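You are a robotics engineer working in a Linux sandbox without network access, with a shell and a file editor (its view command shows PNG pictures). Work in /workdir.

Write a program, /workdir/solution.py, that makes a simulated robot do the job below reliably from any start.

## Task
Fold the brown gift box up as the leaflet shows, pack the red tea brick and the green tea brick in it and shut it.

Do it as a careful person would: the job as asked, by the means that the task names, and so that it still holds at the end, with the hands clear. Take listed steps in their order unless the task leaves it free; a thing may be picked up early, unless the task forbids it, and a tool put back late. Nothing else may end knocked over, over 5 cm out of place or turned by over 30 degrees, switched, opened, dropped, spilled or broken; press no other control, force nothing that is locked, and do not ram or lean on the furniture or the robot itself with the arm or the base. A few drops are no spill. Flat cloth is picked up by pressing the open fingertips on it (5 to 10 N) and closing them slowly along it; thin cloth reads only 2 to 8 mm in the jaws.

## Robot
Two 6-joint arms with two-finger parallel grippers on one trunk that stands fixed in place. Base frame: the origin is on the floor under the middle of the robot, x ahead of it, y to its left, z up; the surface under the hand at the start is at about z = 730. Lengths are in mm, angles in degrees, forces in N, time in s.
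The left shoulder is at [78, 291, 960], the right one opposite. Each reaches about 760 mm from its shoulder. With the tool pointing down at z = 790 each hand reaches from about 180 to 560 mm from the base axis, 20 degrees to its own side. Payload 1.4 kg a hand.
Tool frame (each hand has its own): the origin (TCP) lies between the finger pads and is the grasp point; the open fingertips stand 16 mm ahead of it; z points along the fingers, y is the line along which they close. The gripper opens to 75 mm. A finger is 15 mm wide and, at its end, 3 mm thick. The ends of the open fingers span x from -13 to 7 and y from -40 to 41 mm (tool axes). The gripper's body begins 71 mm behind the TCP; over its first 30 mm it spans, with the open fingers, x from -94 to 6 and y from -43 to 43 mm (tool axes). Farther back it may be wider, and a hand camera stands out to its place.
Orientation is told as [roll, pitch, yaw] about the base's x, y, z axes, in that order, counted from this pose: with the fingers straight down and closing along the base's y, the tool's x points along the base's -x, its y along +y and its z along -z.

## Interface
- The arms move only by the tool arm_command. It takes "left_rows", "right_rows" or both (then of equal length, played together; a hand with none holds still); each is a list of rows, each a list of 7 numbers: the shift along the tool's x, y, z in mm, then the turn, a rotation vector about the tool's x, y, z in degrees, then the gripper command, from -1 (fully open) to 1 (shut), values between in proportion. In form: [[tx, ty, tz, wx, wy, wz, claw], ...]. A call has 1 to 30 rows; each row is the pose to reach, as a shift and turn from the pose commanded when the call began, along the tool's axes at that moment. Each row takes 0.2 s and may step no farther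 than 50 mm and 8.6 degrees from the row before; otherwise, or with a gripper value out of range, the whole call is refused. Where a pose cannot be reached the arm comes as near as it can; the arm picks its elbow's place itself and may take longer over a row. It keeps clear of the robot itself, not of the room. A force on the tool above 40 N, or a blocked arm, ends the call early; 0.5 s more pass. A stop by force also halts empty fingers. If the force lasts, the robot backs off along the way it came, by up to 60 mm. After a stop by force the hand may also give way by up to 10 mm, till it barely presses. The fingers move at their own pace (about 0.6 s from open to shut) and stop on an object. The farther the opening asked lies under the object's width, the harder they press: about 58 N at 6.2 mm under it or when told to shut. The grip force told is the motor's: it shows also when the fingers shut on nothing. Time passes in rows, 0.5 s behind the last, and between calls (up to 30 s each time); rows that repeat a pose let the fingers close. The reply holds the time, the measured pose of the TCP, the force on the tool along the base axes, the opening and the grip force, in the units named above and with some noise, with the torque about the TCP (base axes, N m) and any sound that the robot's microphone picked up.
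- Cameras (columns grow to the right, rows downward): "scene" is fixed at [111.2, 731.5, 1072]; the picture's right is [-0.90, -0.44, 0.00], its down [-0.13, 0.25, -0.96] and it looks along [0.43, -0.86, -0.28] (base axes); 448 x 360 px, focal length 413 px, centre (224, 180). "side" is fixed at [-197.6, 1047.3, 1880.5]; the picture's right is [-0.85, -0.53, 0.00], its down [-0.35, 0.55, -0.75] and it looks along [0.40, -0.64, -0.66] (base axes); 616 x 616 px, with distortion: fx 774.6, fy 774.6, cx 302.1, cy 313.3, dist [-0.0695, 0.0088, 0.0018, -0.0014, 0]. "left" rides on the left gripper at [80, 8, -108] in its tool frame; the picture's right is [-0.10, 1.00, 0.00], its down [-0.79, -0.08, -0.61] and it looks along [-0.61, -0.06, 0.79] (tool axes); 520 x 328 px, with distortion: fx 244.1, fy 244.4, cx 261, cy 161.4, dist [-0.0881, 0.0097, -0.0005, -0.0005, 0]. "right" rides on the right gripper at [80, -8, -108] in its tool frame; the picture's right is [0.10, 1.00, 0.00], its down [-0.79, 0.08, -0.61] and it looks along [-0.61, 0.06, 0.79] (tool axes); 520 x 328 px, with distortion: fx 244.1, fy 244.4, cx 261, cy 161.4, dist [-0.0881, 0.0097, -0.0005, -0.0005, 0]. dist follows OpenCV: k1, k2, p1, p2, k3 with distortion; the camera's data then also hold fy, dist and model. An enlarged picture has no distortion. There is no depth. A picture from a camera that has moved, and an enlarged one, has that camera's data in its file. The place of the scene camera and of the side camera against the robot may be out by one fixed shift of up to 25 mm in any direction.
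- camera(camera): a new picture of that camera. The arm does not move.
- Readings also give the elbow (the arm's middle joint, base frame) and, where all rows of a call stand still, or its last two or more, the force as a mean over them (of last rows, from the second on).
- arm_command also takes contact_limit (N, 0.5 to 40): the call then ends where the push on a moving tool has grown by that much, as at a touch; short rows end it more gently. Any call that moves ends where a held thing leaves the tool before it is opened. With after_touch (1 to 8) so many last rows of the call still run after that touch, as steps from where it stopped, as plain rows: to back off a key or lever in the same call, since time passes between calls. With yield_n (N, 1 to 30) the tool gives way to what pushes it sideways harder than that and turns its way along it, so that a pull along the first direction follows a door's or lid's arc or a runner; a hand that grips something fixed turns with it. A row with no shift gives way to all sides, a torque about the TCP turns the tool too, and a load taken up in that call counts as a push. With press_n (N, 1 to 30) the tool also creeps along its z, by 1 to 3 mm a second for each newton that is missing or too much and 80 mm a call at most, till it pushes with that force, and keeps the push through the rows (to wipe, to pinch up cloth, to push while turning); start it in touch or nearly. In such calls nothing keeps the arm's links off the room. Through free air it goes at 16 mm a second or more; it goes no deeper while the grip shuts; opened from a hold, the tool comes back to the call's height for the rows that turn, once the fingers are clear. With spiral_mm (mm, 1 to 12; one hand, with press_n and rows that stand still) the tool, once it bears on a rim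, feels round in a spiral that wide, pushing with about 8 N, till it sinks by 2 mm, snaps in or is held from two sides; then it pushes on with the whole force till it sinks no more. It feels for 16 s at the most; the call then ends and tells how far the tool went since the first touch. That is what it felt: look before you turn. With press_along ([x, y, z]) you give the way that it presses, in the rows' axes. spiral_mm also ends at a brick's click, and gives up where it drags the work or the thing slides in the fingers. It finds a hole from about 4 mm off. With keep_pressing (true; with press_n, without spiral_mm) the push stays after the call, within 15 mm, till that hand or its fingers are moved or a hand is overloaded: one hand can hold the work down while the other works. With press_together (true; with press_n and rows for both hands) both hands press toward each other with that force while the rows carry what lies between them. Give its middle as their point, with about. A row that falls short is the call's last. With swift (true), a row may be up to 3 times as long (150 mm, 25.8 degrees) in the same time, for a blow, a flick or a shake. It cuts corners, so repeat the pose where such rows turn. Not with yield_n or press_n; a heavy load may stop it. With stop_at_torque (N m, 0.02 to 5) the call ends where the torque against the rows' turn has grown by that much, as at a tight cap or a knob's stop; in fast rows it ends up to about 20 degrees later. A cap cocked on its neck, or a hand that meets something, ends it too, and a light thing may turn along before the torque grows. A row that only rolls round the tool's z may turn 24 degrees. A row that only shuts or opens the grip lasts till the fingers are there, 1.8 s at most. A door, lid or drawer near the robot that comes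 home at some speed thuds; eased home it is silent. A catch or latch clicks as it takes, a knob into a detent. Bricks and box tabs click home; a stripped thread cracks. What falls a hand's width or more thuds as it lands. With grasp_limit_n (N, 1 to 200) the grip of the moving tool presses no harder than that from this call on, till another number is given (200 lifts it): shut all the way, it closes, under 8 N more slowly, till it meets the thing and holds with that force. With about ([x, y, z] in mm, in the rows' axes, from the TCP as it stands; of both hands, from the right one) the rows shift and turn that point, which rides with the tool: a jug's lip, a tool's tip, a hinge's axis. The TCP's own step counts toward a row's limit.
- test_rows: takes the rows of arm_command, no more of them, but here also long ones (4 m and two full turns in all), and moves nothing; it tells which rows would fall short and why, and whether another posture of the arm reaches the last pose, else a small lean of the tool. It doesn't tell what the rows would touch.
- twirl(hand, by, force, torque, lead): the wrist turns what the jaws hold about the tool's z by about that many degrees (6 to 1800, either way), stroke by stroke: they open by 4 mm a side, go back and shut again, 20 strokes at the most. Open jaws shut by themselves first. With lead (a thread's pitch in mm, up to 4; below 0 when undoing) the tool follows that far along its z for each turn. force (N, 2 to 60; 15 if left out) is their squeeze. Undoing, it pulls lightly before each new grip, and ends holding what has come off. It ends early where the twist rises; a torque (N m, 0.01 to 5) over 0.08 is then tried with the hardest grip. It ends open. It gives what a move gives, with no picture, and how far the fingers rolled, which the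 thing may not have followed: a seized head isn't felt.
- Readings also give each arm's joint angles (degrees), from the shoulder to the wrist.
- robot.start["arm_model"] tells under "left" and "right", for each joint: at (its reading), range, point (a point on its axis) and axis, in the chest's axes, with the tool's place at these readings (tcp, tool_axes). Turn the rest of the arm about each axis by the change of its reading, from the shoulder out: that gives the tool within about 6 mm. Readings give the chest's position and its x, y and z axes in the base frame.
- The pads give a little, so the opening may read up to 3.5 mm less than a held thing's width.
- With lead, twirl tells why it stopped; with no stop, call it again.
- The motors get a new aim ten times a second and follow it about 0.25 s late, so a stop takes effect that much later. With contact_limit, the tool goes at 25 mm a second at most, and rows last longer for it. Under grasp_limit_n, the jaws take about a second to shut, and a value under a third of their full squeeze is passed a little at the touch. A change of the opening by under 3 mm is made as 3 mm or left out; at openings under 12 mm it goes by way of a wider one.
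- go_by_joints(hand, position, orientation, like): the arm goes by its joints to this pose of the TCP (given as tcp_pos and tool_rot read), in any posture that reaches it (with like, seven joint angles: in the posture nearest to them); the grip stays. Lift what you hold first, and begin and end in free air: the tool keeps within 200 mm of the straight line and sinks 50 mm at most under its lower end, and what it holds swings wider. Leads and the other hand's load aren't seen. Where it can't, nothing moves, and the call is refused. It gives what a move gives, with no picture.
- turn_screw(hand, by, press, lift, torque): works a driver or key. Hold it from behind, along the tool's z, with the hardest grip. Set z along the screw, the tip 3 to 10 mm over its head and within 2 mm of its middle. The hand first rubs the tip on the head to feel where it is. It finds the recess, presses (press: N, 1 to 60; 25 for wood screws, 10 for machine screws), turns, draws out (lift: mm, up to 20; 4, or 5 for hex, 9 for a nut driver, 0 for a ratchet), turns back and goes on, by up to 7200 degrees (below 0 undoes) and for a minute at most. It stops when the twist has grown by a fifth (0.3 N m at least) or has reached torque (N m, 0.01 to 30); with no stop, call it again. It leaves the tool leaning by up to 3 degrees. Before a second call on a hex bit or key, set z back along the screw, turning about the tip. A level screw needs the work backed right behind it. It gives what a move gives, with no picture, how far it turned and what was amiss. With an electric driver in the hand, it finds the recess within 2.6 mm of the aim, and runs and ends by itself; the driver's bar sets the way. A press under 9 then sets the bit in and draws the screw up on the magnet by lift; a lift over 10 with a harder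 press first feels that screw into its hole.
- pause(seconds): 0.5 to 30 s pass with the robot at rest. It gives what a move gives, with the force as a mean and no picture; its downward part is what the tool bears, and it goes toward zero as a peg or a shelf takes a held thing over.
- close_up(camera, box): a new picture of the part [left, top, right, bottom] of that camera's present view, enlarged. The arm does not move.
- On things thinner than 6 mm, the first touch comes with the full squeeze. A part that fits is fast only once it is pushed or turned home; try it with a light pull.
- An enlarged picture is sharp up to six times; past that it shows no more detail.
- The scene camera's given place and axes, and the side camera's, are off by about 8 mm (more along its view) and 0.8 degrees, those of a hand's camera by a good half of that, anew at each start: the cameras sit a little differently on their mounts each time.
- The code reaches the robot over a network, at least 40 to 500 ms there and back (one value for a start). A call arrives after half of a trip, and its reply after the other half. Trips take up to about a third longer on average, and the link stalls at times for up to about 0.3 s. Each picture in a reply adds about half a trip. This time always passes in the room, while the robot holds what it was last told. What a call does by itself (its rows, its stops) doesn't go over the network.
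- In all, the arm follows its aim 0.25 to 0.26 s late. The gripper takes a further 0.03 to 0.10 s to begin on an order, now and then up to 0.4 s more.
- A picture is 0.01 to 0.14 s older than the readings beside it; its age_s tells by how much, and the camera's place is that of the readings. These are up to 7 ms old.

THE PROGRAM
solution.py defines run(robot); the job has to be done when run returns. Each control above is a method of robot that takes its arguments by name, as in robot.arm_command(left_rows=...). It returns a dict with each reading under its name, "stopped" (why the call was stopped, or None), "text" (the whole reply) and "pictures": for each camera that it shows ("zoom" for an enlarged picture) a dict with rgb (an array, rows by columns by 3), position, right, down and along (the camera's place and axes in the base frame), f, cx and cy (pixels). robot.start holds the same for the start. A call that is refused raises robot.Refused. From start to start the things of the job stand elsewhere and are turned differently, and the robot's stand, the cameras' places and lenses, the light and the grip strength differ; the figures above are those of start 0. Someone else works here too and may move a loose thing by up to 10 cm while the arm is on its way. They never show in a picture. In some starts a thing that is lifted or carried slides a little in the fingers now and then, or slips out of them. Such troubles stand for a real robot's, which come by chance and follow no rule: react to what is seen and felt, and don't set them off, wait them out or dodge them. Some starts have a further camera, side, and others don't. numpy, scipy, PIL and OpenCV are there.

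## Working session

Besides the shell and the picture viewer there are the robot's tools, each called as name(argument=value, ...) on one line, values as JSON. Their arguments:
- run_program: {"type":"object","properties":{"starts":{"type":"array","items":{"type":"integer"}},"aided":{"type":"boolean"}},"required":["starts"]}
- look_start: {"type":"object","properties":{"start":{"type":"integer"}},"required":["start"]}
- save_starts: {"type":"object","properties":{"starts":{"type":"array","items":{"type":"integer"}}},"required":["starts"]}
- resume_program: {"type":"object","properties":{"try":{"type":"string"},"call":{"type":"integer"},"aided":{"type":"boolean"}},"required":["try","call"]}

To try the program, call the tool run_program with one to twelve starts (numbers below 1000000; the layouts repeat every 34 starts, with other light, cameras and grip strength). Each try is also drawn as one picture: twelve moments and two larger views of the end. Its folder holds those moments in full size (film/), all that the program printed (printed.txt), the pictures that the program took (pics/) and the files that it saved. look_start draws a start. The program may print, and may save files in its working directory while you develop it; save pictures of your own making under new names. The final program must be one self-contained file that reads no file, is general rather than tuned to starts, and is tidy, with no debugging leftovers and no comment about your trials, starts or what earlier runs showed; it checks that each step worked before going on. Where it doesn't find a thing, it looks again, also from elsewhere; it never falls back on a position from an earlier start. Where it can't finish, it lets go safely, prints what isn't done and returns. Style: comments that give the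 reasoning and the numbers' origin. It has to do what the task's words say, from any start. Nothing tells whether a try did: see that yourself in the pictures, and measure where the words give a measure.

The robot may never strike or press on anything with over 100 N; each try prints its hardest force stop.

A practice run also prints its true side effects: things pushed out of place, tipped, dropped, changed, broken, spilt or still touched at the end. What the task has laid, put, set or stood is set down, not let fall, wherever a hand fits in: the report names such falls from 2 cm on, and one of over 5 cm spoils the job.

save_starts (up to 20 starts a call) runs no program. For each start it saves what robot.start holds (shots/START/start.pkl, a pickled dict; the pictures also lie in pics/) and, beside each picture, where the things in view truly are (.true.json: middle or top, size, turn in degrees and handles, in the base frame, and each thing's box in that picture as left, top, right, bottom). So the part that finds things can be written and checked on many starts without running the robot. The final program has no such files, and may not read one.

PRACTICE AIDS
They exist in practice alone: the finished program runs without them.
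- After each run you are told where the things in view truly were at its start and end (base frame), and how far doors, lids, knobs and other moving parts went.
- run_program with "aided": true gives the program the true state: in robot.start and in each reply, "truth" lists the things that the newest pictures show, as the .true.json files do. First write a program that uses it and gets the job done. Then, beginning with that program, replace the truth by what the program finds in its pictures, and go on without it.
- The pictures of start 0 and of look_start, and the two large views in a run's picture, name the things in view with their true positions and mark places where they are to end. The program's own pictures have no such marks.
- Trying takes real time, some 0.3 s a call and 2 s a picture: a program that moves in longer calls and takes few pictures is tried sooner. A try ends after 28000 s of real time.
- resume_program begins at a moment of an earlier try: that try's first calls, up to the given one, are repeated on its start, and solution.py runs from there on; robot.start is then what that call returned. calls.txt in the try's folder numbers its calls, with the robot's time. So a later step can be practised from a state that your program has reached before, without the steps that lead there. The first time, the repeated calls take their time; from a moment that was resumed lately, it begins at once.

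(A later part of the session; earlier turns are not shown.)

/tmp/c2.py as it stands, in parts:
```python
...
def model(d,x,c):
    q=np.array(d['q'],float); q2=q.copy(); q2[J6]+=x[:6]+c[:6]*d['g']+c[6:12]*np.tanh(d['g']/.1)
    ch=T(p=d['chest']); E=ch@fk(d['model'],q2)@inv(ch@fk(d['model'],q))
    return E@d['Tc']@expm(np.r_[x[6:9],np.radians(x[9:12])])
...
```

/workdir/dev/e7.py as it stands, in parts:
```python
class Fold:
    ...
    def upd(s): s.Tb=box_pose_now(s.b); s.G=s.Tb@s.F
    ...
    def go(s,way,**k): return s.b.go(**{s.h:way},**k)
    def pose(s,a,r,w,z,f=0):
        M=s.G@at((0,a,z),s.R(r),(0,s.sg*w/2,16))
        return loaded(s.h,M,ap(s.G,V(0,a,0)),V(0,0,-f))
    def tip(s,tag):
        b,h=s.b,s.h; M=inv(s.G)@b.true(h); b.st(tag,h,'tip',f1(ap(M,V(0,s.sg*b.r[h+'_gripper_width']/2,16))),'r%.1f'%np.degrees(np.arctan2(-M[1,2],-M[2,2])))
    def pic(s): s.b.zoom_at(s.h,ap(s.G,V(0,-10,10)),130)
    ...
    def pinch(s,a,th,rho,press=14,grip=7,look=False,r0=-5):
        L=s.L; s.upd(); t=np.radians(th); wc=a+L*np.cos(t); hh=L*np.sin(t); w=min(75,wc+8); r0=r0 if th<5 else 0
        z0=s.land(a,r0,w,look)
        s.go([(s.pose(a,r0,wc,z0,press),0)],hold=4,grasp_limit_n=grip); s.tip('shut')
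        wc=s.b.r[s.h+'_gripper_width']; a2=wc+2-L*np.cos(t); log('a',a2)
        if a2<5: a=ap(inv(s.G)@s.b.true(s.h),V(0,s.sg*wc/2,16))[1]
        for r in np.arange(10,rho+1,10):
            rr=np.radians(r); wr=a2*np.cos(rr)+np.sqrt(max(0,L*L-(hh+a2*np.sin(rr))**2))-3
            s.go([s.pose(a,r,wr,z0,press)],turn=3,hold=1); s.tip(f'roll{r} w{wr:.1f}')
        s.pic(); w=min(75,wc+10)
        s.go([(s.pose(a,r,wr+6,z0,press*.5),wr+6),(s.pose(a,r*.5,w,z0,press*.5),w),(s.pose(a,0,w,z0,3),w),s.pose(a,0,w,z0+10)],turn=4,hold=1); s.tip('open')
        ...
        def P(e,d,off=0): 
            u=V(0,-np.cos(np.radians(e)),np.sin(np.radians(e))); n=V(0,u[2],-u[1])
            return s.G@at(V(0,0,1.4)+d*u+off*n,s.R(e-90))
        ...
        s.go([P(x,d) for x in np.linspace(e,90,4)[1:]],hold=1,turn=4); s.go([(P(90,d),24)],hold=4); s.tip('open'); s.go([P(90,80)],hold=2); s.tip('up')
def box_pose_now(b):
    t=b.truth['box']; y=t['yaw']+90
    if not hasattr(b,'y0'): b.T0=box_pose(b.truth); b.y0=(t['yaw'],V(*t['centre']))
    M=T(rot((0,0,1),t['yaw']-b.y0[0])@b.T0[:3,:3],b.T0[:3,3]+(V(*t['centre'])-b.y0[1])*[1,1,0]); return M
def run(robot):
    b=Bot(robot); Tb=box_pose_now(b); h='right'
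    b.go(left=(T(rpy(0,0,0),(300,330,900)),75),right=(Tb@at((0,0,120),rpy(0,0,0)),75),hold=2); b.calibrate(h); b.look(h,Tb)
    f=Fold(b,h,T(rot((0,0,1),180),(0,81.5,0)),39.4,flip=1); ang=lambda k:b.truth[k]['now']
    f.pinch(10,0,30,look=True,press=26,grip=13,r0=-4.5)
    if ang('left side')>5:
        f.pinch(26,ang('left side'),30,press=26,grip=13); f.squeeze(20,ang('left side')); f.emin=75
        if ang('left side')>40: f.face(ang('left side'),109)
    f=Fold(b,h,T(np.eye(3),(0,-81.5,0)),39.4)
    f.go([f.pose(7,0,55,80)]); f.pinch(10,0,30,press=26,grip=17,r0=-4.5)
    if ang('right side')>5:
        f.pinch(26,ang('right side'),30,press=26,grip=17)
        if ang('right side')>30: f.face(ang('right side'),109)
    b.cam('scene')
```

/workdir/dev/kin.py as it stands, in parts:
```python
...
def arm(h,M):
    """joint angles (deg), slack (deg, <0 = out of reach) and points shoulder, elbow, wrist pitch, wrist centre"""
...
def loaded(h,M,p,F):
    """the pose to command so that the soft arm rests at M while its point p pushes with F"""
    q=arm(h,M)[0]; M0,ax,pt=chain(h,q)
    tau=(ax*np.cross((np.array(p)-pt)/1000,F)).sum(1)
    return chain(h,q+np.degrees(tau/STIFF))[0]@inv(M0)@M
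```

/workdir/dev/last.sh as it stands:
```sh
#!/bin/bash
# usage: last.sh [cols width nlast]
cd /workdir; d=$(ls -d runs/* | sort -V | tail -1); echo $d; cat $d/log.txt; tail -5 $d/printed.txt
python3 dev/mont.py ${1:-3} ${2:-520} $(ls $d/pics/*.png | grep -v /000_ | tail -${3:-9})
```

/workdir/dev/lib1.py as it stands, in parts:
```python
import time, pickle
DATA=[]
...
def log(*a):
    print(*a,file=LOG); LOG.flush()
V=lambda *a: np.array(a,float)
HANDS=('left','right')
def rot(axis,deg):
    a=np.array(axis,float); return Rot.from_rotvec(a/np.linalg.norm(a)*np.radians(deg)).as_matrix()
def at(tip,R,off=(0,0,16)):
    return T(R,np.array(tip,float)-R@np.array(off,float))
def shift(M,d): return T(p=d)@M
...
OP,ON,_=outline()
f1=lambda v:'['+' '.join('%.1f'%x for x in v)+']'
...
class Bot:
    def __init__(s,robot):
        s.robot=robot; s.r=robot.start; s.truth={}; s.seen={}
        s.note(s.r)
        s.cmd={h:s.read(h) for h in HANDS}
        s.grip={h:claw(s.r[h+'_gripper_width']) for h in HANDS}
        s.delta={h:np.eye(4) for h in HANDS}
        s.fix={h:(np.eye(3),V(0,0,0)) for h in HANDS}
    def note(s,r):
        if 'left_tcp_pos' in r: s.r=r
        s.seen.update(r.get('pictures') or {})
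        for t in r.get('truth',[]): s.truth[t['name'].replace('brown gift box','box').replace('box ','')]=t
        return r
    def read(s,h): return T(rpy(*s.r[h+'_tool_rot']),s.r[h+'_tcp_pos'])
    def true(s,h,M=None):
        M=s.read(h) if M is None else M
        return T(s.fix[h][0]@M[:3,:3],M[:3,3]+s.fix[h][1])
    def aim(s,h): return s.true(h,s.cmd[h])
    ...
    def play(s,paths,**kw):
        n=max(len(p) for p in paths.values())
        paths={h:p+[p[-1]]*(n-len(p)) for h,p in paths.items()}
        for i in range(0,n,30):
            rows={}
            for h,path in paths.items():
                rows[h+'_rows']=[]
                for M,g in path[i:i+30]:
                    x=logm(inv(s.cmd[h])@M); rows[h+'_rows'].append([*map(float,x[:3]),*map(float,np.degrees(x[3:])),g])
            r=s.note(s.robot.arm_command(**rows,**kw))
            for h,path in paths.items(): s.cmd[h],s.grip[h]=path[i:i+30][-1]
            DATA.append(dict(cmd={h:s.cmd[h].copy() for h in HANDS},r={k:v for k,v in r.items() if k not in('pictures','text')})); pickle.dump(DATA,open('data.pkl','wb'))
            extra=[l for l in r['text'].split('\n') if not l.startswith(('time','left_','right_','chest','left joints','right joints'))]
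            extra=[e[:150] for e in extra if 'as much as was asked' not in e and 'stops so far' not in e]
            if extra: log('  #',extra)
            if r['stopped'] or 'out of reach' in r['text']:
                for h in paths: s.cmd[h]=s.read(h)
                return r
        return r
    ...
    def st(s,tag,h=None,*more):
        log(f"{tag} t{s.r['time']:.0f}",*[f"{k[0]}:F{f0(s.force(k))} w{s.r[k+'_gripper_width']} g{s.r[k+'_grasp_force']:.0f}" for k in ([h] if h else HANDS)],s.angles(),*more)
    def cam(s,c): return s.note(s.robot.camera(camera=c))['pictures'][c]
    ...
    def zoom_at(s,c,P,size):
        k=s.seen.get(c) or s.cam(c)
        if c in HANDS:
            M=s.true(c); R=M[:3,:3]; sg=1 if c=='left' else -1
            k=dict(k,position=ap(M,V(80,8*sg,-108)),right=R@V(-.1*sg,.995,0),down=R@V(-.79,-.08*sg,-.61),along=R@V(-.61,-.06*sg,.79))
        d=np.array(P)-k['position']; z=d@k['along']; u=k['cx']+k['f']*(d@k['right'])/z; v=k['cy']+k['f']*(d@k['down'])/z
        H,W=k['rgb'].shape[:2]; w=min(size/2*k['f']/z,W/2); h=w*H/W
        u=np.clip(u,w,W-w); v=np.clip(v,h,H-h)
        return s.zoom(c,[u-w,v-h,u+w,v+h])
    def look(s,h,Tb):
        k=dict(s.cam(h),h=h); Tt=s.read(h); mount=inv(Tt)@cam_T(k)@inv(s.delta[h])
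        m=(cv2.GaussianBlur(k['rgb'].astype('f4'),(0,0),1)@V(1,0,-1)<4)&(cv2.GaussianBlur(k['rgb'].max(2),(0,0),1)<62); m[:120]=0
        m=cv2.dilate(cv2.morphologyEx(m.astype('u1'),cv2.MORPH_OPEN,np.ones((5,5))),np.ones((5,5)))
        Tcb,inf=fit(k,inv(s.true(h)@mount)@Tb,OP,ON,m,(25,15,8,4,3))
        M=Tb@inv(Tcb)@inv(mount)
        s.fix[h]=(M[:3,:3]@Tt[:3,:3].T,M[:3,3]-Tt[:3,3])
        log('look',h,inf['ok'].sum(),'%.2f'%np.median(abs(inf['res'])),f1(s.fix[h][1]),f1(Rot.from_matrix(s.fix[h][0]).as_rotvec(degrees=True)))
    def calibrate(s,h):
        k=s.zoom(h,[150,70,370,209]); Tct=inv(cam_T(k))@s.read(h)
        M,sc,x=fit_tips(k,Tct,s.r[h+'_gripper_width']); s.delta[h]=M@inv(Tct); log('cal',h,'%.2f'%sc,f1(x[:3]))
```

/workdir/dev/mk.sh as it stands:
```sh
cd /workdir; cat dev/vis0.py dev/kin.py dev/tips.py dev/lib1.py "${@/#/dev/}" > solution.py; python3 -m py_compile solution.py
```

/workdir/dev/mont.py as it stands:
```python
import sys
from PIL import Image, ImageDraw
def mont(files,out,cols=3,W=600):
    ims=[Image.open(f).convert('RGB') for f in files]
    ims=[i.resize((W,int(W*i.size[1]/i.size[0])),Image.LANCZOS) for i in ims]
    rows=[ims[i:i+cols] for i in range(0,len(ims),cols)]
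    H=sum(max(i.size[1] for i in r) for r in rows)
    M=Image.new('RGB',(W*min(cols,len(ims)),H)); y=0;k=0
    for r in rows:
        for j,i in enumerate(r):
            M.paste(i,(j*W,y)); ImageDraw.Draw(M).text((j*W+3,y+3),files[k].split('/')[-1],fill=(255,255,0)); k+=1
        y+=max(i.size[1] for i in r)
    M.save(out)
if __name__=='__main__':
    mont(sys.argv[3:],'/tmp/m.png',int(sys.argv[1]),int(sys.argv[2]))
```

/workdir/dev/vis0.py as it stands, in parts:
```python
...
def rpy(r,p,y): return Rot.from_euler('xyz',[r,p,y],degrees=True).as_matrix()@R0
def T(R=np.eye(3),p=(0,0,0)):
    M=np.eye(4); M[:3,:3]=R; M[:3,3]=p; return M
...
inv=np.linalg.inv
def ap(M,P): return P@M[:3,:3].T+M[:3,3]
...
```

```bash
cd /workdir; dev/last.sh 4 400 12
```

```text
runs/015_start26
cal right 0.31 [-3.2 2.6 -5.0]
look right 152 0.10 [-1.7 1.1 -0.3] [0.8 -1.1 5.0]
look right 63 0.09 [-1.7 0.6 1.5] [2.1 -0.9 4.9]
down t8 r:F[0 -4 14] w56.7 g0 B[340 -69]-5  tip [1.7 9.0 6.9] r-4.0
shut t10 r:F[1 1 21] w39.3 g10 B[340 -65]-5  tip [1.9 -2.9 3.3] r-2.3
a 1.8999999999999986
roll10 w38.3 t12 r:F[1 1 22] w38.6 g16 B[339 -65]-6 LS=13 tip [1.2 -1.3 3.0] r9.8
roll20 w38.2 t14 r:F[2 1 22] w37.8 g11 B[339 -65]-6 LS=23 tip [3.9 -1.5 2.5] r19.9
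roll30 w38.0 t16 r:F[-0 1 20] w34.4 g13 B[339 -66]-6 LS=33 tip [2.0 -4.3 4.4] r30.6
open t19 r:F[-1 -1 -0] w49.8 g0 B[340 -65]-6 LS=10 tip [0.6 -3.4 16.4] r0.5
down t22 r:F[2 2 11] w72.7 g0 B[340 -65]-6 LS=10 tip [1.7 26.3 4.6] r-0.0
shut t24 r:F[1 2 22] w64.8 g8 B[340 -64]-6 LS=10 tip [1.6 26.9 2.9] r-0.0
a 28.022693046011867
roll10 w62.2 t25 r:F[1 1 25] w62.9 g16 B[340 -64]-6 LS=28 tip [3.0 28.2 2.2] r9.9
roll20 w59.1 t27 r:F[0 -0 24] w57.8 g8 B[340 -64]-6 LS=47 tip [4.8 26.1 2.0] r20.6
roll30 w54.6 t29 r:F[2 3 14] w44.7 g3 B[341 -72]-5 LS=52 tip [2.9 19.3 3.8] r31.5
open t32 r:F[-1 -1 -0] w75.0 g0 B[342 -81]-4 LS=28 tip [0.1 24.8 14.0] r0.6
down t36 r:F[-0 1 11] w65.9 g0 B[342 -81]-4 LS=28 tip [2.5 19.8 4.1] r-0.1
close52 t37 r:F[1 2 13] w54.5 g7 B[342 -80]-4 LS=29 tip [2.4 19.3 4.1] r0.6
close45 t38 r:F[2 3 15] w51.4 g6 B[342 -81]-4 LS=31 tip [2.3 18.0 4.2] r1.4
close38 t40 r:F[-0 3 12] w40.7 g3 B[341 -85]-5 FW=1 LS=34 tip [1.3 13.2 4.5] r1.9
close31 t41 r:F[1 4 14] w31.9 g6 B[341 -89]-5 FW=1 LS=37 tip [0.8 9.3 4.5] r2.8
close24 t43 r:F[-0 4 14] w30.1 g10 B[341 -89]-5 FW=1 LS=39 tip [0.7 9.1 4.9] r3.2
open t44 r:F[-0 -1 -0] w65.1 g0 B[341 -99]-5 LS=28 tip [1.3 19.5 11.3] r0.2
down t51 r:F[1 -2 22] w58.9 g0 B[343 -118]-3 LS=28 tip [-1.9 10.4 3.6] r-4.2
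shut t52 r:F[2 -2 23] w47.0 g15 B[342 -121]-3 LS=28 tip [-2.7 6.3 2.7] r-4.2
a 9.600000000000001
roll10 w45.8 t54 r:F[2 -2 23] w46.2 g11 B[342 -121]-3 RS=19 LS=28 tip [-1.6 7.0 3.2] r10.5
roll20 w45.3 t56 r:F[2 -1 15] w34.4 g0 B[342 -119]-3 RS=10 LS=28 tip [-0.9 2.1 3.7] r21.0
roll30 w44.4 t58 r:F[-2 -1 8] w10.1 g0 B[342 -122]-3 RS=10 LS=28 tip [0.5 -1.3 4.3] r29.0
open t60 r:F[1 0 -1] w57.3 g0 B[341 -121]-3 RS=10 LS=28 tip [-0.7 9.2 11.9] r0.6
down t64 r:F[0 -3 19] w72.8 g0 B[341 -121]-3 RS=10 LS=28 tip [-1.6 24.3 3.9] r0.4
shut t66 r:F[2 -2 23] w59.9 g16 B[341 -121]-3 RS=12 LS=28 tip [-2.3 22.3 2.8] r-0.0
a 23.110574709007196
roll10 w57.6 t68 r:F[2 -2 23] w57.7 g11 B[341 -121]-3 RS=26 LS=28 tip [-1.2 22.2 3.2] r10.8
roll20 w55.2 t69 r:F[2 -1 19] w52.4 g6 B[341 -121]-3 RS=40 LS=28 tip [-0.9 20.3 3.4] r21.0
roll30 w51.8 t70 r:F[-1 -4 8] w28.0 g0 B[343 -114]-4 RS=16 LS=28 tip [0.3 13.6 5.0] r30.6
open t74 r:F[2 -0 -1] w70.1 g0 B[341 -111]-3 RS=16 LS=28 tip [-1.0 24.4 11.8] r0.9
```

```bash
cd /workdir
cat > /tmp/a.py <<'E'
import sys,os; sys.path.insert(0,'dev'); os.chdir('/tmp')
for f in ('vis0','kin','tips','lib1'): exec(open(f'/workdir/dev/{f}.py').read())
def slack(h,G,flip,lean,rolls,x=0):
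    return min(arm(h,G@at((x,y,z),rot((1,0,0),-r)@rot((0,1,0),lean)@rpy(0,0,180*flip)))[1] for r,y,z in rolls)
for bx in (340,400,450):
  for by in (0,-100,-200):
    G=T(p=(bx,by-81.5,730)); G2=T(rot((0,0,1),180),(bx,by+81.5,730))
    print(bx,by,'own side',[(l,round(slack('right',G,0,l,[(35,-10,15)])),round(slack('right',G,0,l,[(-45,-30,5)]))) for l in (0,-15)],'other side',[(l,round(slack('right',G2,1,l,[(35,-10,15),(0,-20,0)])),round(slack('right',G2,1,l,[(-45,-30,5)])),round(slack('right',G2,1,l,[(-30,-20,5)]))) for l in (0,15)])
E
python3 /tmp/a.py
```

```text
340 0 own side [(0, 13, 44), (-15, 29, 33)] other side [(0, 10, -72, -43), (15, 30, -59, -28)]
340 -100 own side [(0, 32, 43), (-15, 50, 38)] other side [(0, 44, -29, -12), (15, 44, -18, 15)]
340 -200 own side [(0, 48, 41), (-15, 46, 42)] other side [(0, 53, -3, 22), (15, 35, 15, 39)]
400 0 own side [(0, 0, 44), (-15, 25, 49)] other side [(0, -10, -87, -60), (15, 12, -72, -42)]
400 -100 own side [(0, 24, 43), (-15, 47, 43)] other side [(0, 24, -47, -21), (15, 49, -29, 0)]
400 -200 own side [(0, 41, 34), (-15, 51, 41)] other side [(0, 46, -18, 12), (15, 50, 9, 35)]
450 0 own side [(0, -13, 44), (-15, 12, 48)] other side [(0, -28, -102, -75), (15, -4, -85, -55)]
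450 -100 own side [(0, 14, 43), (-15, 42, 43)] other side [(0, 4, -63, -38), (15, 31, -43, -15)]
450 -200 own side [(0, 33, 26), (-15, 51, 41)] other side [(0, 28, -28, -6), (15, 59, -7, 21)]
```

```bash
cd /workdir; python3 - <<'E'
s=open('dev/e7.py').read()
s=s[:s.index('def run(robot)')]
s=s.replace("turn=3,hold=1); s.tip(f'roll","turn=1.5 if th<5 else .6,hold=1); s.tip(f'roll")
s=s.replace("def box_pose_now",'''    def bite(s,th,e,to):
        s.upd(); L=s.L; t=np.radians(th); E=V(0,-L*np.cos(t),1.4+L*np.sin(t)); w=22
        U=lambda e:(V(0,-np.cos(np.radians(e)),np.sin(np.radians(e))),V(0,np.sin(np.radians(e)),np.cos(np.radians(e))))
        u,n=U(e); R=s.R(e-90); low=lambda p,dz=0: s.G@at(p+V(0,0,dz),R,(0,-s.sg*w/2,16))
        out=V(0,E[1]-14,0)
        s.go([(s.pose(-10,0,w,50),w),low(out,40),low(out,10)],hold=2); s.go([low(out,-6)],step=3,hold=1); s.tip('table')
        tipat=lambda: ap(inv(s.G)@s.b.true(s.h),V(0,-s.sg*w/2,16)); z0=tipat()[2]; log(z0)
        depth=min(22,(E[2]-1.4-3)/u[2]); end=E-n*1.2-u*depth+V(0,0,z0-1.5); start=E+6*u-n*w/2+V(0,0,z0-1.5)
        s.go([low(out,z0+8),low(start)],hold=2,step=5); err=tipat()-start; s.go([low(start-err)],hold=2); log(f1(start),f1(tipat()))
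        s.go([low(end-err+V(0,2,0))],hold=2,step=3); log(f1(end),f1(tipat())); s.tip('under'); s.pic()
        d=L-depth; P=lambda e: s.G@at(V(0,0,1.4+z0-1.5)+d*U(e)[0],s.R(e-90))
        s.go([(s.b.aim(s.h),0)],hold=3,grasp_limit_n=45); s.tip('bit')
        s.go([P(e)],hold=2,step=3); s.tip('aligned'); s.pic()
        for q in (70,90,100,to): s.go([P(x) for x in np.linspace(e,q,5)[1:]],hold=2,turn=4); e=q; s.tip(f'to{q}')
        s.pic()
        s.go([P(x) for x in np.linspace(e,88,4)[1:]],hold=1,turn=4); s.tip('back'); s.go([(P(88),24)],hold=4); s.tip('open'); s.go([shift(P(88),(0,0,60))],hold=2); s.tip('up')
def drag(b,h,Tb,p,d,press=12):
    R=Tb[:3,:3]@rpy(0,0,0); P=ap(Tb,V(*p,0))
    b.go(**{h:[(at(P+V(0,0,70),R),75),at(P+V(0,0,15),R)]},hold=2); b.go(**{h:at(P+V(0,0,-3),R)},step=4,hold=1); b.st('drag0',h)
    b.go(**{h:at(P+V(*d,-5),R)},step=8,hold=2); b.st('drag1',h,f1(b.true(h)[:3,3]-P))
    b.go(**{h:[shift(b.true(h),(0,0,0)),shift(b.true(h),(0,0,70))]},hold=1); b.st('drag2',h)
def box_pose_now''')
open('dev/f1.py','w').write(s)
open('dev/e8.py','w').write('''
def run(robot):
    b=Bot(robot); Tb=box_pose_now(b); ang=lambda k:b.truth[k]['now']
    b.go(left=(T(rpy(0,0,0),(300,330,900)),75),right=(Tb@at((0,-40,120),rpy(0,0,0)),75),hold=2); b.calibrate('left'); b.calibrate('right'); b.look('right',Tb)
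    f=Fold(b,'right',T(np.eye(3),(0,-81.5,0)),39.4,lean=-10)
    f.pinch(6,0,30,look=True,press=26,grip=13,r0=-4.5)
    if ang('right side')>5:
        f.pinch(26,ang('right side'),30,press=26,grip=13)
        f.bite(ang('right side'),55,114)
    b.go(right=T(rpy(0,0,0),(300,-330,900))); Tb=box_pose_now(b)
    b.go(left=Tb@at((0,40,120),rpy(0,0,0)),hold=2); drag(b,'left',Tb,(40,20),(0,60))
    f=Fold(b,'left',T(rot((0,0,1),180),(0,81.5,0)),39.4,flip=1)
    f.go([f.pose(6,0,55,80)],hold=2); b.look('left',f.Tb)
    f.pinch(6,0,30,look=True,press=26,grip=13,r0=-4.5)
    if ang('left side')>5: f.bite(ang('left side'),45,114)
    b.cam('scene')
''')
E
dev/mk.sh f1.py e8.py
```

```text
(no output)
```

run_program(starts=[21], aided=true)

```text
start 21: the program ran to its end; ended at 118 s after 56 calls; force stops 0; side effects: none; picture: runs/016_start21/film.png
truly, at the start (base frame, mm): brown gift box middle [396.0, -9.0, 731.0], turned -87.0 degrees; red tea brick middle [441.0, 266.0, 741.0], turned 144.0 degrees; brown gift box inside top [398.0, -9.0, 733.0], turned -87.0 degrees; green tea brick middle [386.0, -223.0, 741.0], turned 106.0 degrees; brown gift box right front ear middle [314.0, -114.0, 731.0], turned to -0.0 degrees (shut 90.0, open 0.0); brown gift box front wall middle [310.0, -13.0, 731.0], turned to -0.0 degrees (shut 90.0, open 0.0); brown gift box right side middle [401.0, -110.0, 731.0], turned to 0.0 degrees (shut 90.0, open 0.0); brown gift box wall top middle [287.0, -14.0, 731.0], turned to -0.0 degrees (shut 90.0, open 0.0); brown gift box inner wall middle [265.0, -15.0, 731.0], turned to 0.0 degrees (shut 90.0, open 0.0); brown gift box right back ear middle [486.0, -106.0, 731.0], turned to 0.0 degrees (shut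 90.0, open 0.0); brown gift box left front ear middle [305.0, 88.0, 731.0], turned to -0.0 degrees (shut 90.0, open 0.0); brown gift box back wall middle [483.0, -5.0, 731.0], turned to -0.0 degrees (shut 90.0, open 0.0); brown gift box left side middle [392.0, 92.0, 731.0], turned to 0.0 degrees (shut 90.0, open 0.0); brown gift box left back ear middle [477.0, 96.0, 731.0], turned to 0.0 degrees (shut 90.0, open 0.0); brown gift box right lid wing middle [570.0, -93.0, 731.0], turned to 0.0 degrees (shut 90.0, open 0.0); brown gift box lid middle [564.0, -2.0, 731.0], turned to 0.0 degrees (shut 90.0, open 0.0)
truly, at the end (base frame, mm): brown gift box middle [410.0, 37.0, 732.0], turned -89.0 degrees; red tea brick middle [441.0, 266.0, 741.0], turned 144.0 degrees; brown gift box inside top [412.0, 37.0, 733.0], turned -89.0 degrees; green tea brick middle [386.0, -223.0, 741.0], turned 106.0 degrees; brown gift box left side middle [409.0, 138.0, 732.0], turned to -0.1 degrees (shut 90.0, open 0.0); brown gift box left back ear middle [494.0, 139.0, 732.0], turned to 0.8 degrees (shut 90.0, open 0.0); brown gift box left front ear middle [321.0, 136.0, 732.0], turned to 0.4 degrees (shut 90.0, open 0.0); brown gift box left lid wing middle [578.0, 131.0, 732.0], turned to 0.0 degrees (shut 90.0, open 0.0); brown gift box back wall middle [496.0, 38.0, 732.0], turned to 0.0 degrees (shut 90.0, open 0.0); brown gift box front wall middle [324.0, 36.0, 732.0], turned to 0.2 degrees (shut 90.0, open 0.0); brown gift box wall top middle [301.0, 35.0, 732.0], turned to 0.0 degrees (shut 90.0, open 0.0); brown gift box lid middle [577.0, 39.0, 732.0], turned to 0.0 degrees (shut 90.0, open 0.0); brown gift box inner wall middle [278.0, 35.0, 732.0], turned to -0.0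 degrees (shut 90.0, open 0.0); brown gift box right side middle [411.0, -56.0, 748.0], turned to 55.6 degrees (shut 90.0, open 0.0); brown gift box right back ear middle [497.0, -54.0, 747.0], turned to 0.1 degrees (shut 90.0, open 0.0); brown gift box lid flap middle [654.0, 40.0, 732.0], turned to -0.0 degrees (shut 90.0, open 0.0)
truly, parts that move: brown gift box right front ear turns from 90 (shut) to 0 (open) degrees: -0 at the start, -0 to 0.1 on the way, 0.1 at the end; brown gift box front wall turns from 90 (shut) to 0 (open) degrees: -0 at the start, -0 to 0.5 on the way, 0.2 at the end; brown gift box right side turns from 90 (shut) to 0 (open) degrees: 0 at the start, 0 to 106 on the way, 55.6 at the end; brown gift box wall top turns from 90 (shut) to 0 (open) degrees: -0 at the start, -0 to -0 on the way, 0 at the end; brown gift box inner wall turns from 90 (shut) to 0 (open) degrees: 0 at the start, 0 to 0 on the way, -0 at the end; brown gift box right back ear turns from 90 (shut) to 0 (open) degrees: 0 at the start, 0 to 0.1 on the way, 0.1 at the end; brown gift box left front ear turns from 90 (shut) to 0 (open) degrees: -0 at the start, -0 to 0.4 on the way, 0.4 at the end; brown gift box back wall turns from 90 (shut) to 0 (open) degrees: -0 at the start, -0 to 0.3 on the way, 0 at the end
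```

```bash
cd /workdir; dev/last.sh 4 400 12
```

```text
runs/016_start21
cal left 0.32 [1.4 -0.6 1.3]
cal right 0.38 [4.9 0.3 -3.8]
look right 140 0.08 [-3.4 6.7 1.0] [1.5 -3.3 2.1]
look right 121 0.13 [-3.3 6.1 4.0] [0.7 -3.7 2.2]
down t10 r:F[-3 -1 20] w52.8 g0 B[396 -9]3  tip [-1.9 4.6 5.2] r-3.8
shut t13 r:F[1 -1 26] w34.9 g11 B[396 -14]3  tip [-6.8 -9.1 1.6] r-2.6
a -2.5
roll10 w33.9 t15 r:F[2 -1 25] w34.9 g10 B[396 -14]3 RS=11 tip [-5.1 -9.4 4.0] r9.4
roll20 w34.0 t18 r:F[0 0 28] w34.9 g10 B[396 -14]3 RS=21 tip [-4.4 -9.9 5.3] r19.4
roll30 w34.2 t20 r:F[1 3 27] w34.9 g11 B[396 -14]3 RS=32 tip [-2.2 -10.7 7.6] r30.4
open t24 r:F[-1 -0 -1] w44.8 g0 B[396 -15]3 RS=9 tip [1.5 -10.4 13.0] r0.5
down t27 r:F[-3 -5 17] w72.6 g0 B[396 -15]3 RS=9 tip [-2.3 23.2 3.8] r0.2
shut t29 r:F[1 -3 27] w59.8 g17 B[396 -15]3 RS=9 tip [-5.6 19.6 1.0] r0.0
a 22.874381288686067
roll10 w57.6 t33 r:F[1 -2 28] w57.0 g15 B[396 -15]3 RS=26 tip [-5.0 17.9 2.6] r11.1
roll20 w55.4 t38 r:F[1 -0 26] w51.8 g11 B[396 -15]3 RS=42 tip [-3.7 15.5 5.6] r21.9
roll30 w52.1 t41 r:F[2 -0 22] w40.3 g7 B[396 -12]3 RS=49 tip [-0.8 8.5 9.5] r33.3
open t45 r:F[2 1 -0] w69.4 g0 B[398 -4]2 RS=18 tip [-2.6 21.5 11.4] r0.9
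table t51 r:F[-2 -10 18] w21.4 g0 B[398 -4]2 RS=18 tip [-2.1 -35.0 14.6] r-35.4
1.940572805386136
[0.0 -49.9 12.6] [0.4 -49.5 13.6]
[0.0 -32.0 4.2] [-3.2 -31.0 7.5]
under t58 r:F[-1 -0 1] w21.8 g0 B[398 -4]2 RS=18 tip [-3.4 -13.1 20.1] r-35.1
bit t60 r:F[-0 -1 4] w3.5 g60 B[396 5]4 RS=27 tip [-1.3 -16.1 18.0] r-36.8
aligned t63 r:F[0 0 0] w2.2 g58 B[396 5]4 RS=43 tip [-0.2 -11.4 26.8] r-36.7
to70 t65 r:F[-1 0 1] w1.9 g58 B[399 11]5 RS=59 tip [3.7 -1.4 32.0] r-22.6
to90 t68 r:F[-1 -1 10] w1.9 g58 B[404 13]4 RS=79 tip [6.3 10.1 36.8] r-3.1
to100 t70 r:F[-1 1 17] w1.9 g57 B[404 13]4 RS=91 tip [7.6 13.7 38.5] r7.8
to114 t72 r:F[0 6 21] w1.9 g57 B[404 13]4 RS=106 tip [7.2 19.8 39.1] r22.4
back t76 r:F[2 -2 17] w1.9 g57 B[405 2]2 RS=83 tip [3.0 1.8 37.1] r-2.1
open t78 r:F[-0 -0 3] w24.0 g0 B[404 5]1 RS=58 tip [-0.5 10.4 32.4] r-1.8
up t80 r:F[-0 -0 -1] w24.0 g0 B[405 5]1 RS=56 tip [0.3 10.9 88.2] r-1.8
drag0 t91 l:F[-0 2 8] w74.9 g0 B[405 5]1 RS=56
drag1 t94 l:F[2 -5 11] w74.6 g0 B[403 50]2 RS=56 [-3.6 49.1 18.9]
drag2 t96 l:F[1 0 -1] w74.9 g0 B[403 50]2 RS=56
look left 147 0.24 [-3.4 -7.1 3.1] [7.4 -0.4 -2.4]
look left 96 1.03 [-35.7 -2.6 -1.8] [10.8 -10.1 -0.1]
down t104 l:F[-3 1 9] w53.1 g0 B[403 50]2 RS=56 tip [13.4 2.9 5.7] r-3.3
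shut t106 l:F[2 2 14] w28.8 g0 B[403 50]2 RS=56 tip [15.7 -19.6 0.6] r-0.0
a -8.599999999999998
roll10 w27.9 t109 l:F[-4 1 5] w0.0 g2 B[405 48]2 RS=56 tip [12.5 -34.3 0.6] r9.5
roll20 w28.2 t112 l:F[-3 3 5] w0.0 g2 B[410 45]1 RS=56 tip [7.1 -29.1 0.6] r18.4
roll30 w28.7 t114 l:F[-4 3 6] w0.0 g2 B[412 43]1 RS=56 tip [5.9 -25.8 0.1] r28.0
open t117 l:F[2 0 -1] w38.4 g0 B[410 37]1 RS=56 LBE=1 tip [1.1 -21.5 12.4] r0.7
```

View /tmp/m.png

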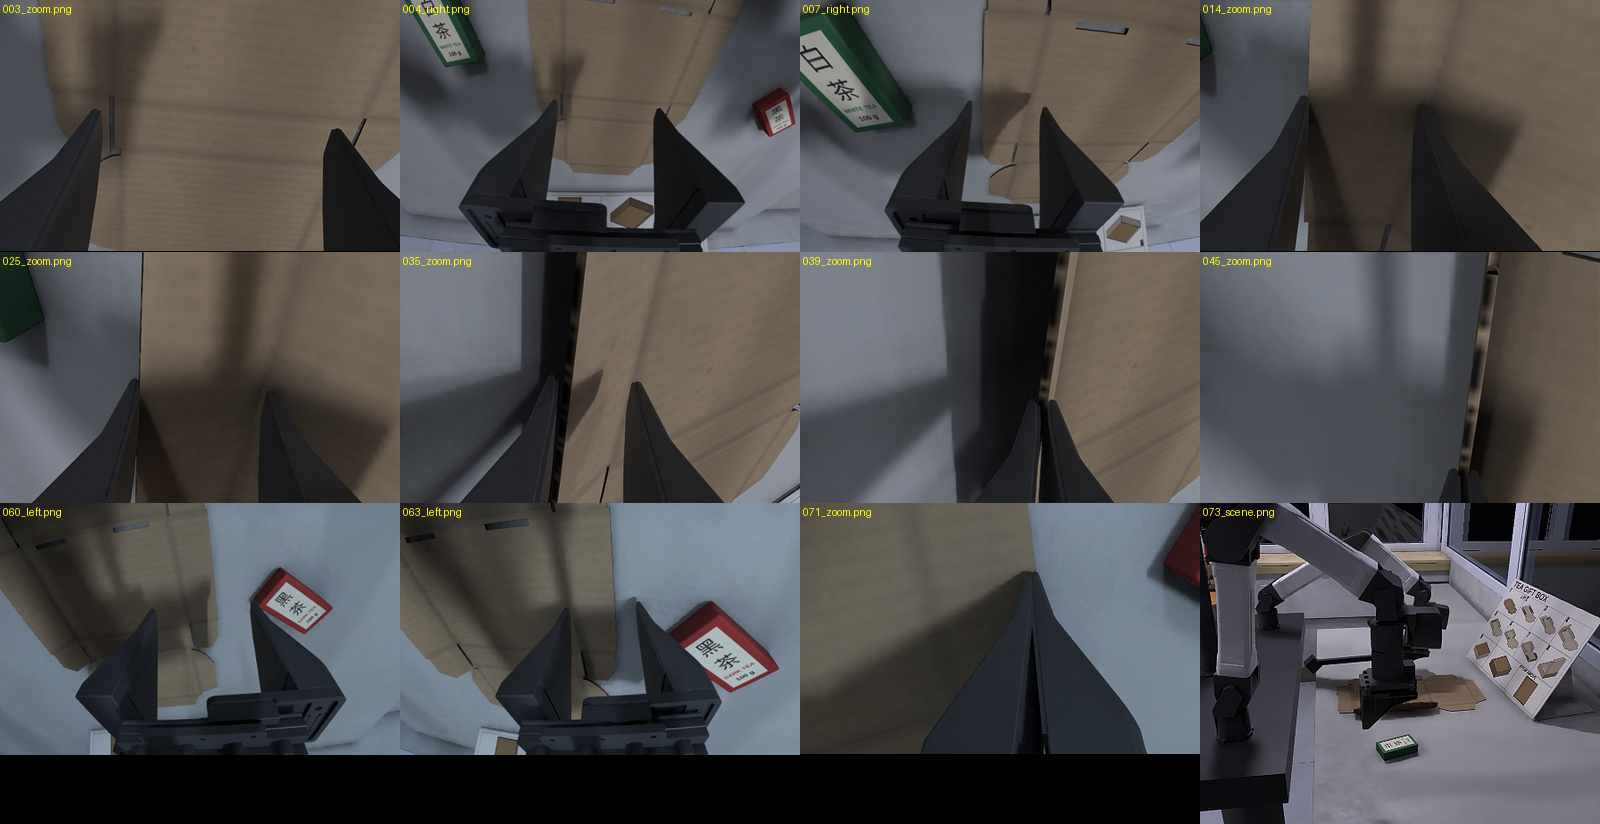

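```bash
cd /workdir
cat > dev/model.py <<'E'
def _both(half): return half+[(x,-y) for x,y in half[::-1]]
def _panels():
    out={'base':(None,None,None,_both([(-66.6,81.5),(66.7,81.5)])),
      'front wall':('base',(-66.6,0),(0,1),_both([(-105.6,82.4),(-66.6,82.2)])),
      'wall top':('front wall',(-105.6,0),(0,1),_both([(-112.3,79.3),(-105.6,79.3)])),
      'inner wall':('wall top',(-112.3,0),(0,1),_both([(-149.7,27.5),(-152.7,29.5),(-152.7,61),(-149.7,63),(-149.7,76.5),(-112.3,78.9)])),
      'back wall':('base',(66.7,0),(0,-1),_both([(66.7,82.5),(105.7,82.5)])),
      'lid':('back wall',(105.7,0),(0,-1),_both([(105.7,77.5),(228.3,77.5)])),
      'lid flap':('lid',(228.3,0),(0,-1),_both([(228.3,72),(259,61)]))}
    for n,s in (('left',1),('right',-1)):
        m=lambda poly:[(x,y*s) for x,y in poly][::s]
        out[n+' side']=('base',(0,81.5*s),(s,0),m([(-63.5,81.5),(-63.5,120.8),(63.5,120.8),(63.5,81.5)]))
        out[n+' front ear']=(n+' side',(-63.2,0),(0,1),m([(-63.2,84.5),(-113.3,84.5),(-113.3,109.5),(-94,119),(-63.2,119)]))
        out[n+' back ear']=(n+' side',(63.2,0),(0,-1),m([(63.2,119),(89,119),(109.5,109.5),(109.5,84.5),(63.2,84.5)]))
        out[n+' lid wing']=('lid',(0,77*s),(s,0),m([(112,77),(114,86),(118,91.5),(131,101),(146,108.3),(210,108.3),(221.5,77)]))
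    return out
PANELS=_panels(); CARD=2.8
def frames(ang):
    F={}
    for n,(par,p,ax,_) in PANELS.items():
        if par is None: F[n]=np.eye(4); continue
        R=Rot.from_rotvec(np.r_[ax,0]*np.radians(ang.get(n,0))).as_matrix(); p=np.r_[p,CARD/2]
        F[n]=F[par]@T(R,p-R@p)
    return F
def flat_outline(ang):
    F=frames(ang); keep=np.zeros(len(OP),bool)
    for n,(_,_,_,poly) in PANELS.items():
        if abs(F[n]-np.eye(4))[:3,:3].max()<.03:
            keep|=np.array([cv2.pointPolygonTest(np.array(poly,'f4'),(float(p[0]),float(p[1])),True)>-1.2 for p in OP])
    return OP[keep],ON[keep]
E
python3 - <<'E'
s=open('/workdir/dev/lib1.py').read()
s=s.replace("Tb,OP,ON,m,(25,15,8,4,3))","Tb,*flat_outline(s.ang()),m,(25,15,8,4,3))")
s=s.replace("DATA.append(dict(cmd={h:s.cmd[h].copy() for h in HANDS},r={k:v for k,v in r.items() if k not in('pictures','text')})); pickle.dump(DATA,open('data.pkl','wb'))","s.save()")
s=s.replace("    def note(s,r):","""        if s.r['time']>0:
            D=[d for d in pickle.load(open(f'/workdir/runs/{RESUME}/state.pkl','rb')) if d['time']<=s.r['time']+.01]; DATA.extend(D); tr=s.truth
            s.__dict__.update(copy.deepcopy(D[-1]['s'])); s.truth.update(tr); log('resumed',s.r['time'],D[-1]['time'])
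    def save(s):
        DATA.append(dict(time=s.r['time'],s=copy.deepcopy({k:v for k,v in s.__dict__.items() if k not in('robot','r','seen')}))); pickle.dump(DATA,open('state.pkl','wb'))
    def ang(s): return {k:t['now'] for k,t in s.truth.items() if 'now' in t}
    def note(s,r):""").replace("import time, pickle","import time, pickle, copy")
s=s.replace("""s.seen={}
""","""s.seen={}
""").replace("        k=s.seen.get(c) or s.cam(c)","        k=s.seen.get(c) or s.cam(c)")
open('/workdir/dev/lib1.py','w').write(s)
E
sed -i 's#dev/lib1.py#dev/lib1.py dev/model.py#' dev/mk.sh
grep -n "" runs/016_start21/calls.txt | sed -n '34,44p' | cut -c1-120
cat > dev/e9.py <<'E'
def hold(b,h,Tb,p,R,F=18,w=40):
    P=ap(Tb,V(*p,2.8)); R=Tb[:3,:3]@R
    b.go(**{h:[(at(P+V(0,0,80),R),w),at(P+V(0,0,12),R)]},hold=1)
    b.go(**{h:loaded(h,at(P+V(0,0,1.5),R),P,V(0,0,-F))},step=4,hold=1); b.st('hold',h)
def run(robot):
    b=Bot(robot); Tb=box_pose_now(b); ang=lambda k:b.truth[k]['now']
    b.go(left=(T(rpy(0,0,0),(300,330,900)),75),right=(Tb@at((0,-40,120),rpy(0,0,0)),75),hold=2); b.calibrate('left'); b.calibrate('right'); b.look('right',Tb)
    f=Fold(b,'right',T(np.eye(3),(0,-81.5,0)),39.4,lean=-10)
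    f.pinch(6,0,30,look=True,press=26,grip=13,r0=-4.5)
    b.go(right=shift(b.aim('right'),(0,-130,100))); f.upd(); Tb=f.Tb
    b.go(left=Tb@at((0,40,100),rpy(0,0,0)),hold=2); b.look('left',Tb)
    hold(b,'left',Tb,(0,45),rpy(-15,0,0),w=0)
    f.lean=0; w=30; h='right'
    low=lambda y,z,r: f.G@at((0,y,z),f.R(r),(0,-w/2,16))
    f.go([(low(-55,60,-45),w),low(-55,12,-45)],hold=2); b.look(h,Tb); f.go([low(-55,-3,-45)],step=3,hold=1); f.tip('table')
    tipat=lambda: ap(inv(f.G)@b.true(h),V(0,-w/2,16)); z0=tipat()[2]; log(z0)
    f.go([low(-52,z0+2,-45)],hold=2); log(f1(tipat()))
    for y,z in ((-40,1.5),(-33,1.5),(-27,3),(-23,8),(-18,14)):
        f.go([low(y,z0+z,-45)],hold=1,step=3); b.st(f'in {y}',h,f1(tipat()))
    f.pic()
    def arc(th,r=27,F=0):
        t=np.radians(th); p=V(0,-r*np.cos(t)-2*np.sin(t),1.4+r*np.sin(t)-2*np.cos(t)); M=low(p[1],p[2],np.interp(th,(45,120),(-45,-15)))
        return loaded(h,M,ap(f.G,p),f.G[:3,:3]@V(0,np.sin(t),np.cos(t))*F)
    cur=45
    for th,wait in ((70,0),(106,1),(106,25),(130,1),(130,25),(150,1),(170,1),(170,25)):
        f.go([arc(x,F=7) for x in np.linspace(cur,th,8)],hold=2); b.st(f'push{th}',None,f1(tipat()))
        if wait>1: b.note(robot.pause(seconds=wait)); b.st('waited',h)
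        if wait:
            b.cam('scene') if th==170 else 0
            f.go([arc(x) for x in np.linspace(th,45,8)],hold=2); b.st('rest',h); cur=45
        else: cur=th
E
dev/mk.sh f1.py e9.py
```

```text
34:34 72.3 s arm_command
35:35 72.7 s close_up
36:36 75.7 s arm_command
37:37 77.8 s arm_command
38:38 79.7 s arm_command
39:39 82.7 s arm_command
40:40 86.6 s arm_command
41:41 89.1 s arm_command
42:42 91.3 s arm_command
43:43 94.2 s arm_command
44:44 96.1 s arm_command
```

run_program(starts=[21], aided=true)

```text
start 21: the program ran to its end; ended at 180 s after 48 calls; force stops 2, the hardest at 40 N; side effects: gift box is still touched; picture: runs/017_start21/film.png
truly, at the start (base frame, mm): brown gift box middle [396.0, -9.0, 731.0], turned -87.0 degrees; red tea brick middle [441.0, 266.0, 741.0], turned 144.0 degrees; brown gift box inside top [398.0, -9.0, 733.0], turned -87.0 degrees; green tea brick middle [386.0, -223.0, 741.0], turned 106.0 degrees; brown gift box right front ear middle [314.0, -114.0, 731.0], turned to -0.0 degrees (shut 90.0, open 0.0); brown gift box front wall middle [310.0, -13.0, 731.0], turned to -0.0 degrees (shut 90.0, open 0.0); brown gift box right side middle [401.0, -110.0, 731.0], turned to 0.0 degrees (shut 90.0, open 0.0); brown gift box wall top middle [287.0, -14.0, 731.0], turned to -0.0 degrees (shut 90.0, open 0.0); brown gift box inner wall middle [265.0, -15.0, 731.0], turned to 0.0 degrees (shut 90.0, open 0.0); brown gift box right back ear middle [486.0, -106.0, 731.0], turned to 0.0 degrees (shut 90.0, open 0.0); brown gift box left front ear middle [305.0, 88.0, 731.0], turned to -0.0 degrees (shut 90.0, open 0.0); brown gift box back wall middle [483.0, -5.0, 731.0], turned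 to -0.0 degrees (shut 90.0, open 0.0); brown gift box left side middle [392.0, 92.0, 731.0], turned to 0.0 degrees (shut 90.0, open 0.0); brown gift box left back ear middle [477.0, 96.0, 731.0], turned to 0.0 degrees (shut 90.0, open 0.0); brown gift box right lid wing middle [570.0, -93.0, 731.0], turned to 0.0 degrees (shut 90.0, open 0.0); brown gift box lid middle [564.0, -2.0, 731.0], turned to 0.0 degrees (shut 90.0, open 0.0)
truly, at the end (base frame, mm): brown gift box middle [396.0, -17.0, 731.0], turned -87.0 degrees; red tea brick middle [441.0, 266.0, 741.0], turned 144.0 degrees; brown gift box inside top [398.0, -17.0, 733.0], turned -87.0 degrees; green tea brick middle [386.0, -221.0, 741.0], turned 108.0 degrees; brown gift box right side middle [401.0, -118.0, 732.0], turned to 0.1 degrees (shut 90.0, open 0.0); brown gift box left side middle [391.0, 84.0, 732.0], turned to 0.1 degrees (shut 90.0, open 0.0); brown gift box right front ear middle [313.0, -122.0, 732.0], turned to 0.3 degrees (shut 90.0, open 0.0); brown gift box right back ear middle [486.0, -113.0, 732.0], turned to 0.7 degrees (shut 90.0, open 0.0); brown gift box left front ear middle [304.0, 80.0, 732.0], turned to 0.0 degrees (shut 90.0, open 0.0); brown gift box front wall middle [310.0, -21.0, 732.0], turned to 0.1 degrees (shut 90.0, open 0.0); brown gift box left back ear middle [477.0, 88.0, 732.0], turned to 0.1 degrees (shut 90.0, open 0.0); brown gift box back wall middle [482.0, -13.0, 731.0], turned to 0.1 degrees (shut 90.0, open 0.0); brown gift box wall top middle [287.0, -22.0, 732.0], turned to -0.0 degrees (shut 90.0, open 0.0); brown gift box inner wall middle [264.0, -23.0, 732.0], turned to -0.0 degrees (shut 90.0, open 0.0); brown gift box left lid wing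 middle [561.0, 83.0, 732.0], turned to 0.0 degrees (shut 90.0, open 0.0); brown gift box right lid wing middle [570.0, -100.0, 732.0], turned to 0.1 degrees (shut 90.0, open 0.0)
truly, parts that move: brown gift box right front ear turns from 90 (shut) to 0 (open) degrees: -0 at the start, -0 to 0.3 on the way, 0.3 at the end; brown gift box front wall turns from 90 (shut) to 0 (open) degrees: -0 at the start, -0 to 0.2 on the way, 0.1 at the end; brown gift box right side turns from 90 (shut) to 0 (open) degrees: 0 at the start, 0 to 0.1 on the way, 0.1 at the end; brown gift box wall top turns from 90 (shut) to 0 (open) degrees: -0 at the start, -0 to -0 on the way, -0 at the end; brown gift box inner wall turns from 90 (shut) to 0 (open) degrees: 0 at the start, 0 to 0 on the way, -0 at the end; brown gift box right back ear turns from 90 (shut) to 0 (open) degrees: 0 at the start, 0 to 0.8 on the way, 0.7 at the end; brown gift box left front ear turns from 90 (shut) to 0 (open) degrees: -0 at the start, -0 to -0 on the way, 0 at the end; brown gift box back wall turns from 90 (shut) to 0 (open) degrees: -0 at the start, -0 to 0.1 on the way, 0.1 at the end
```

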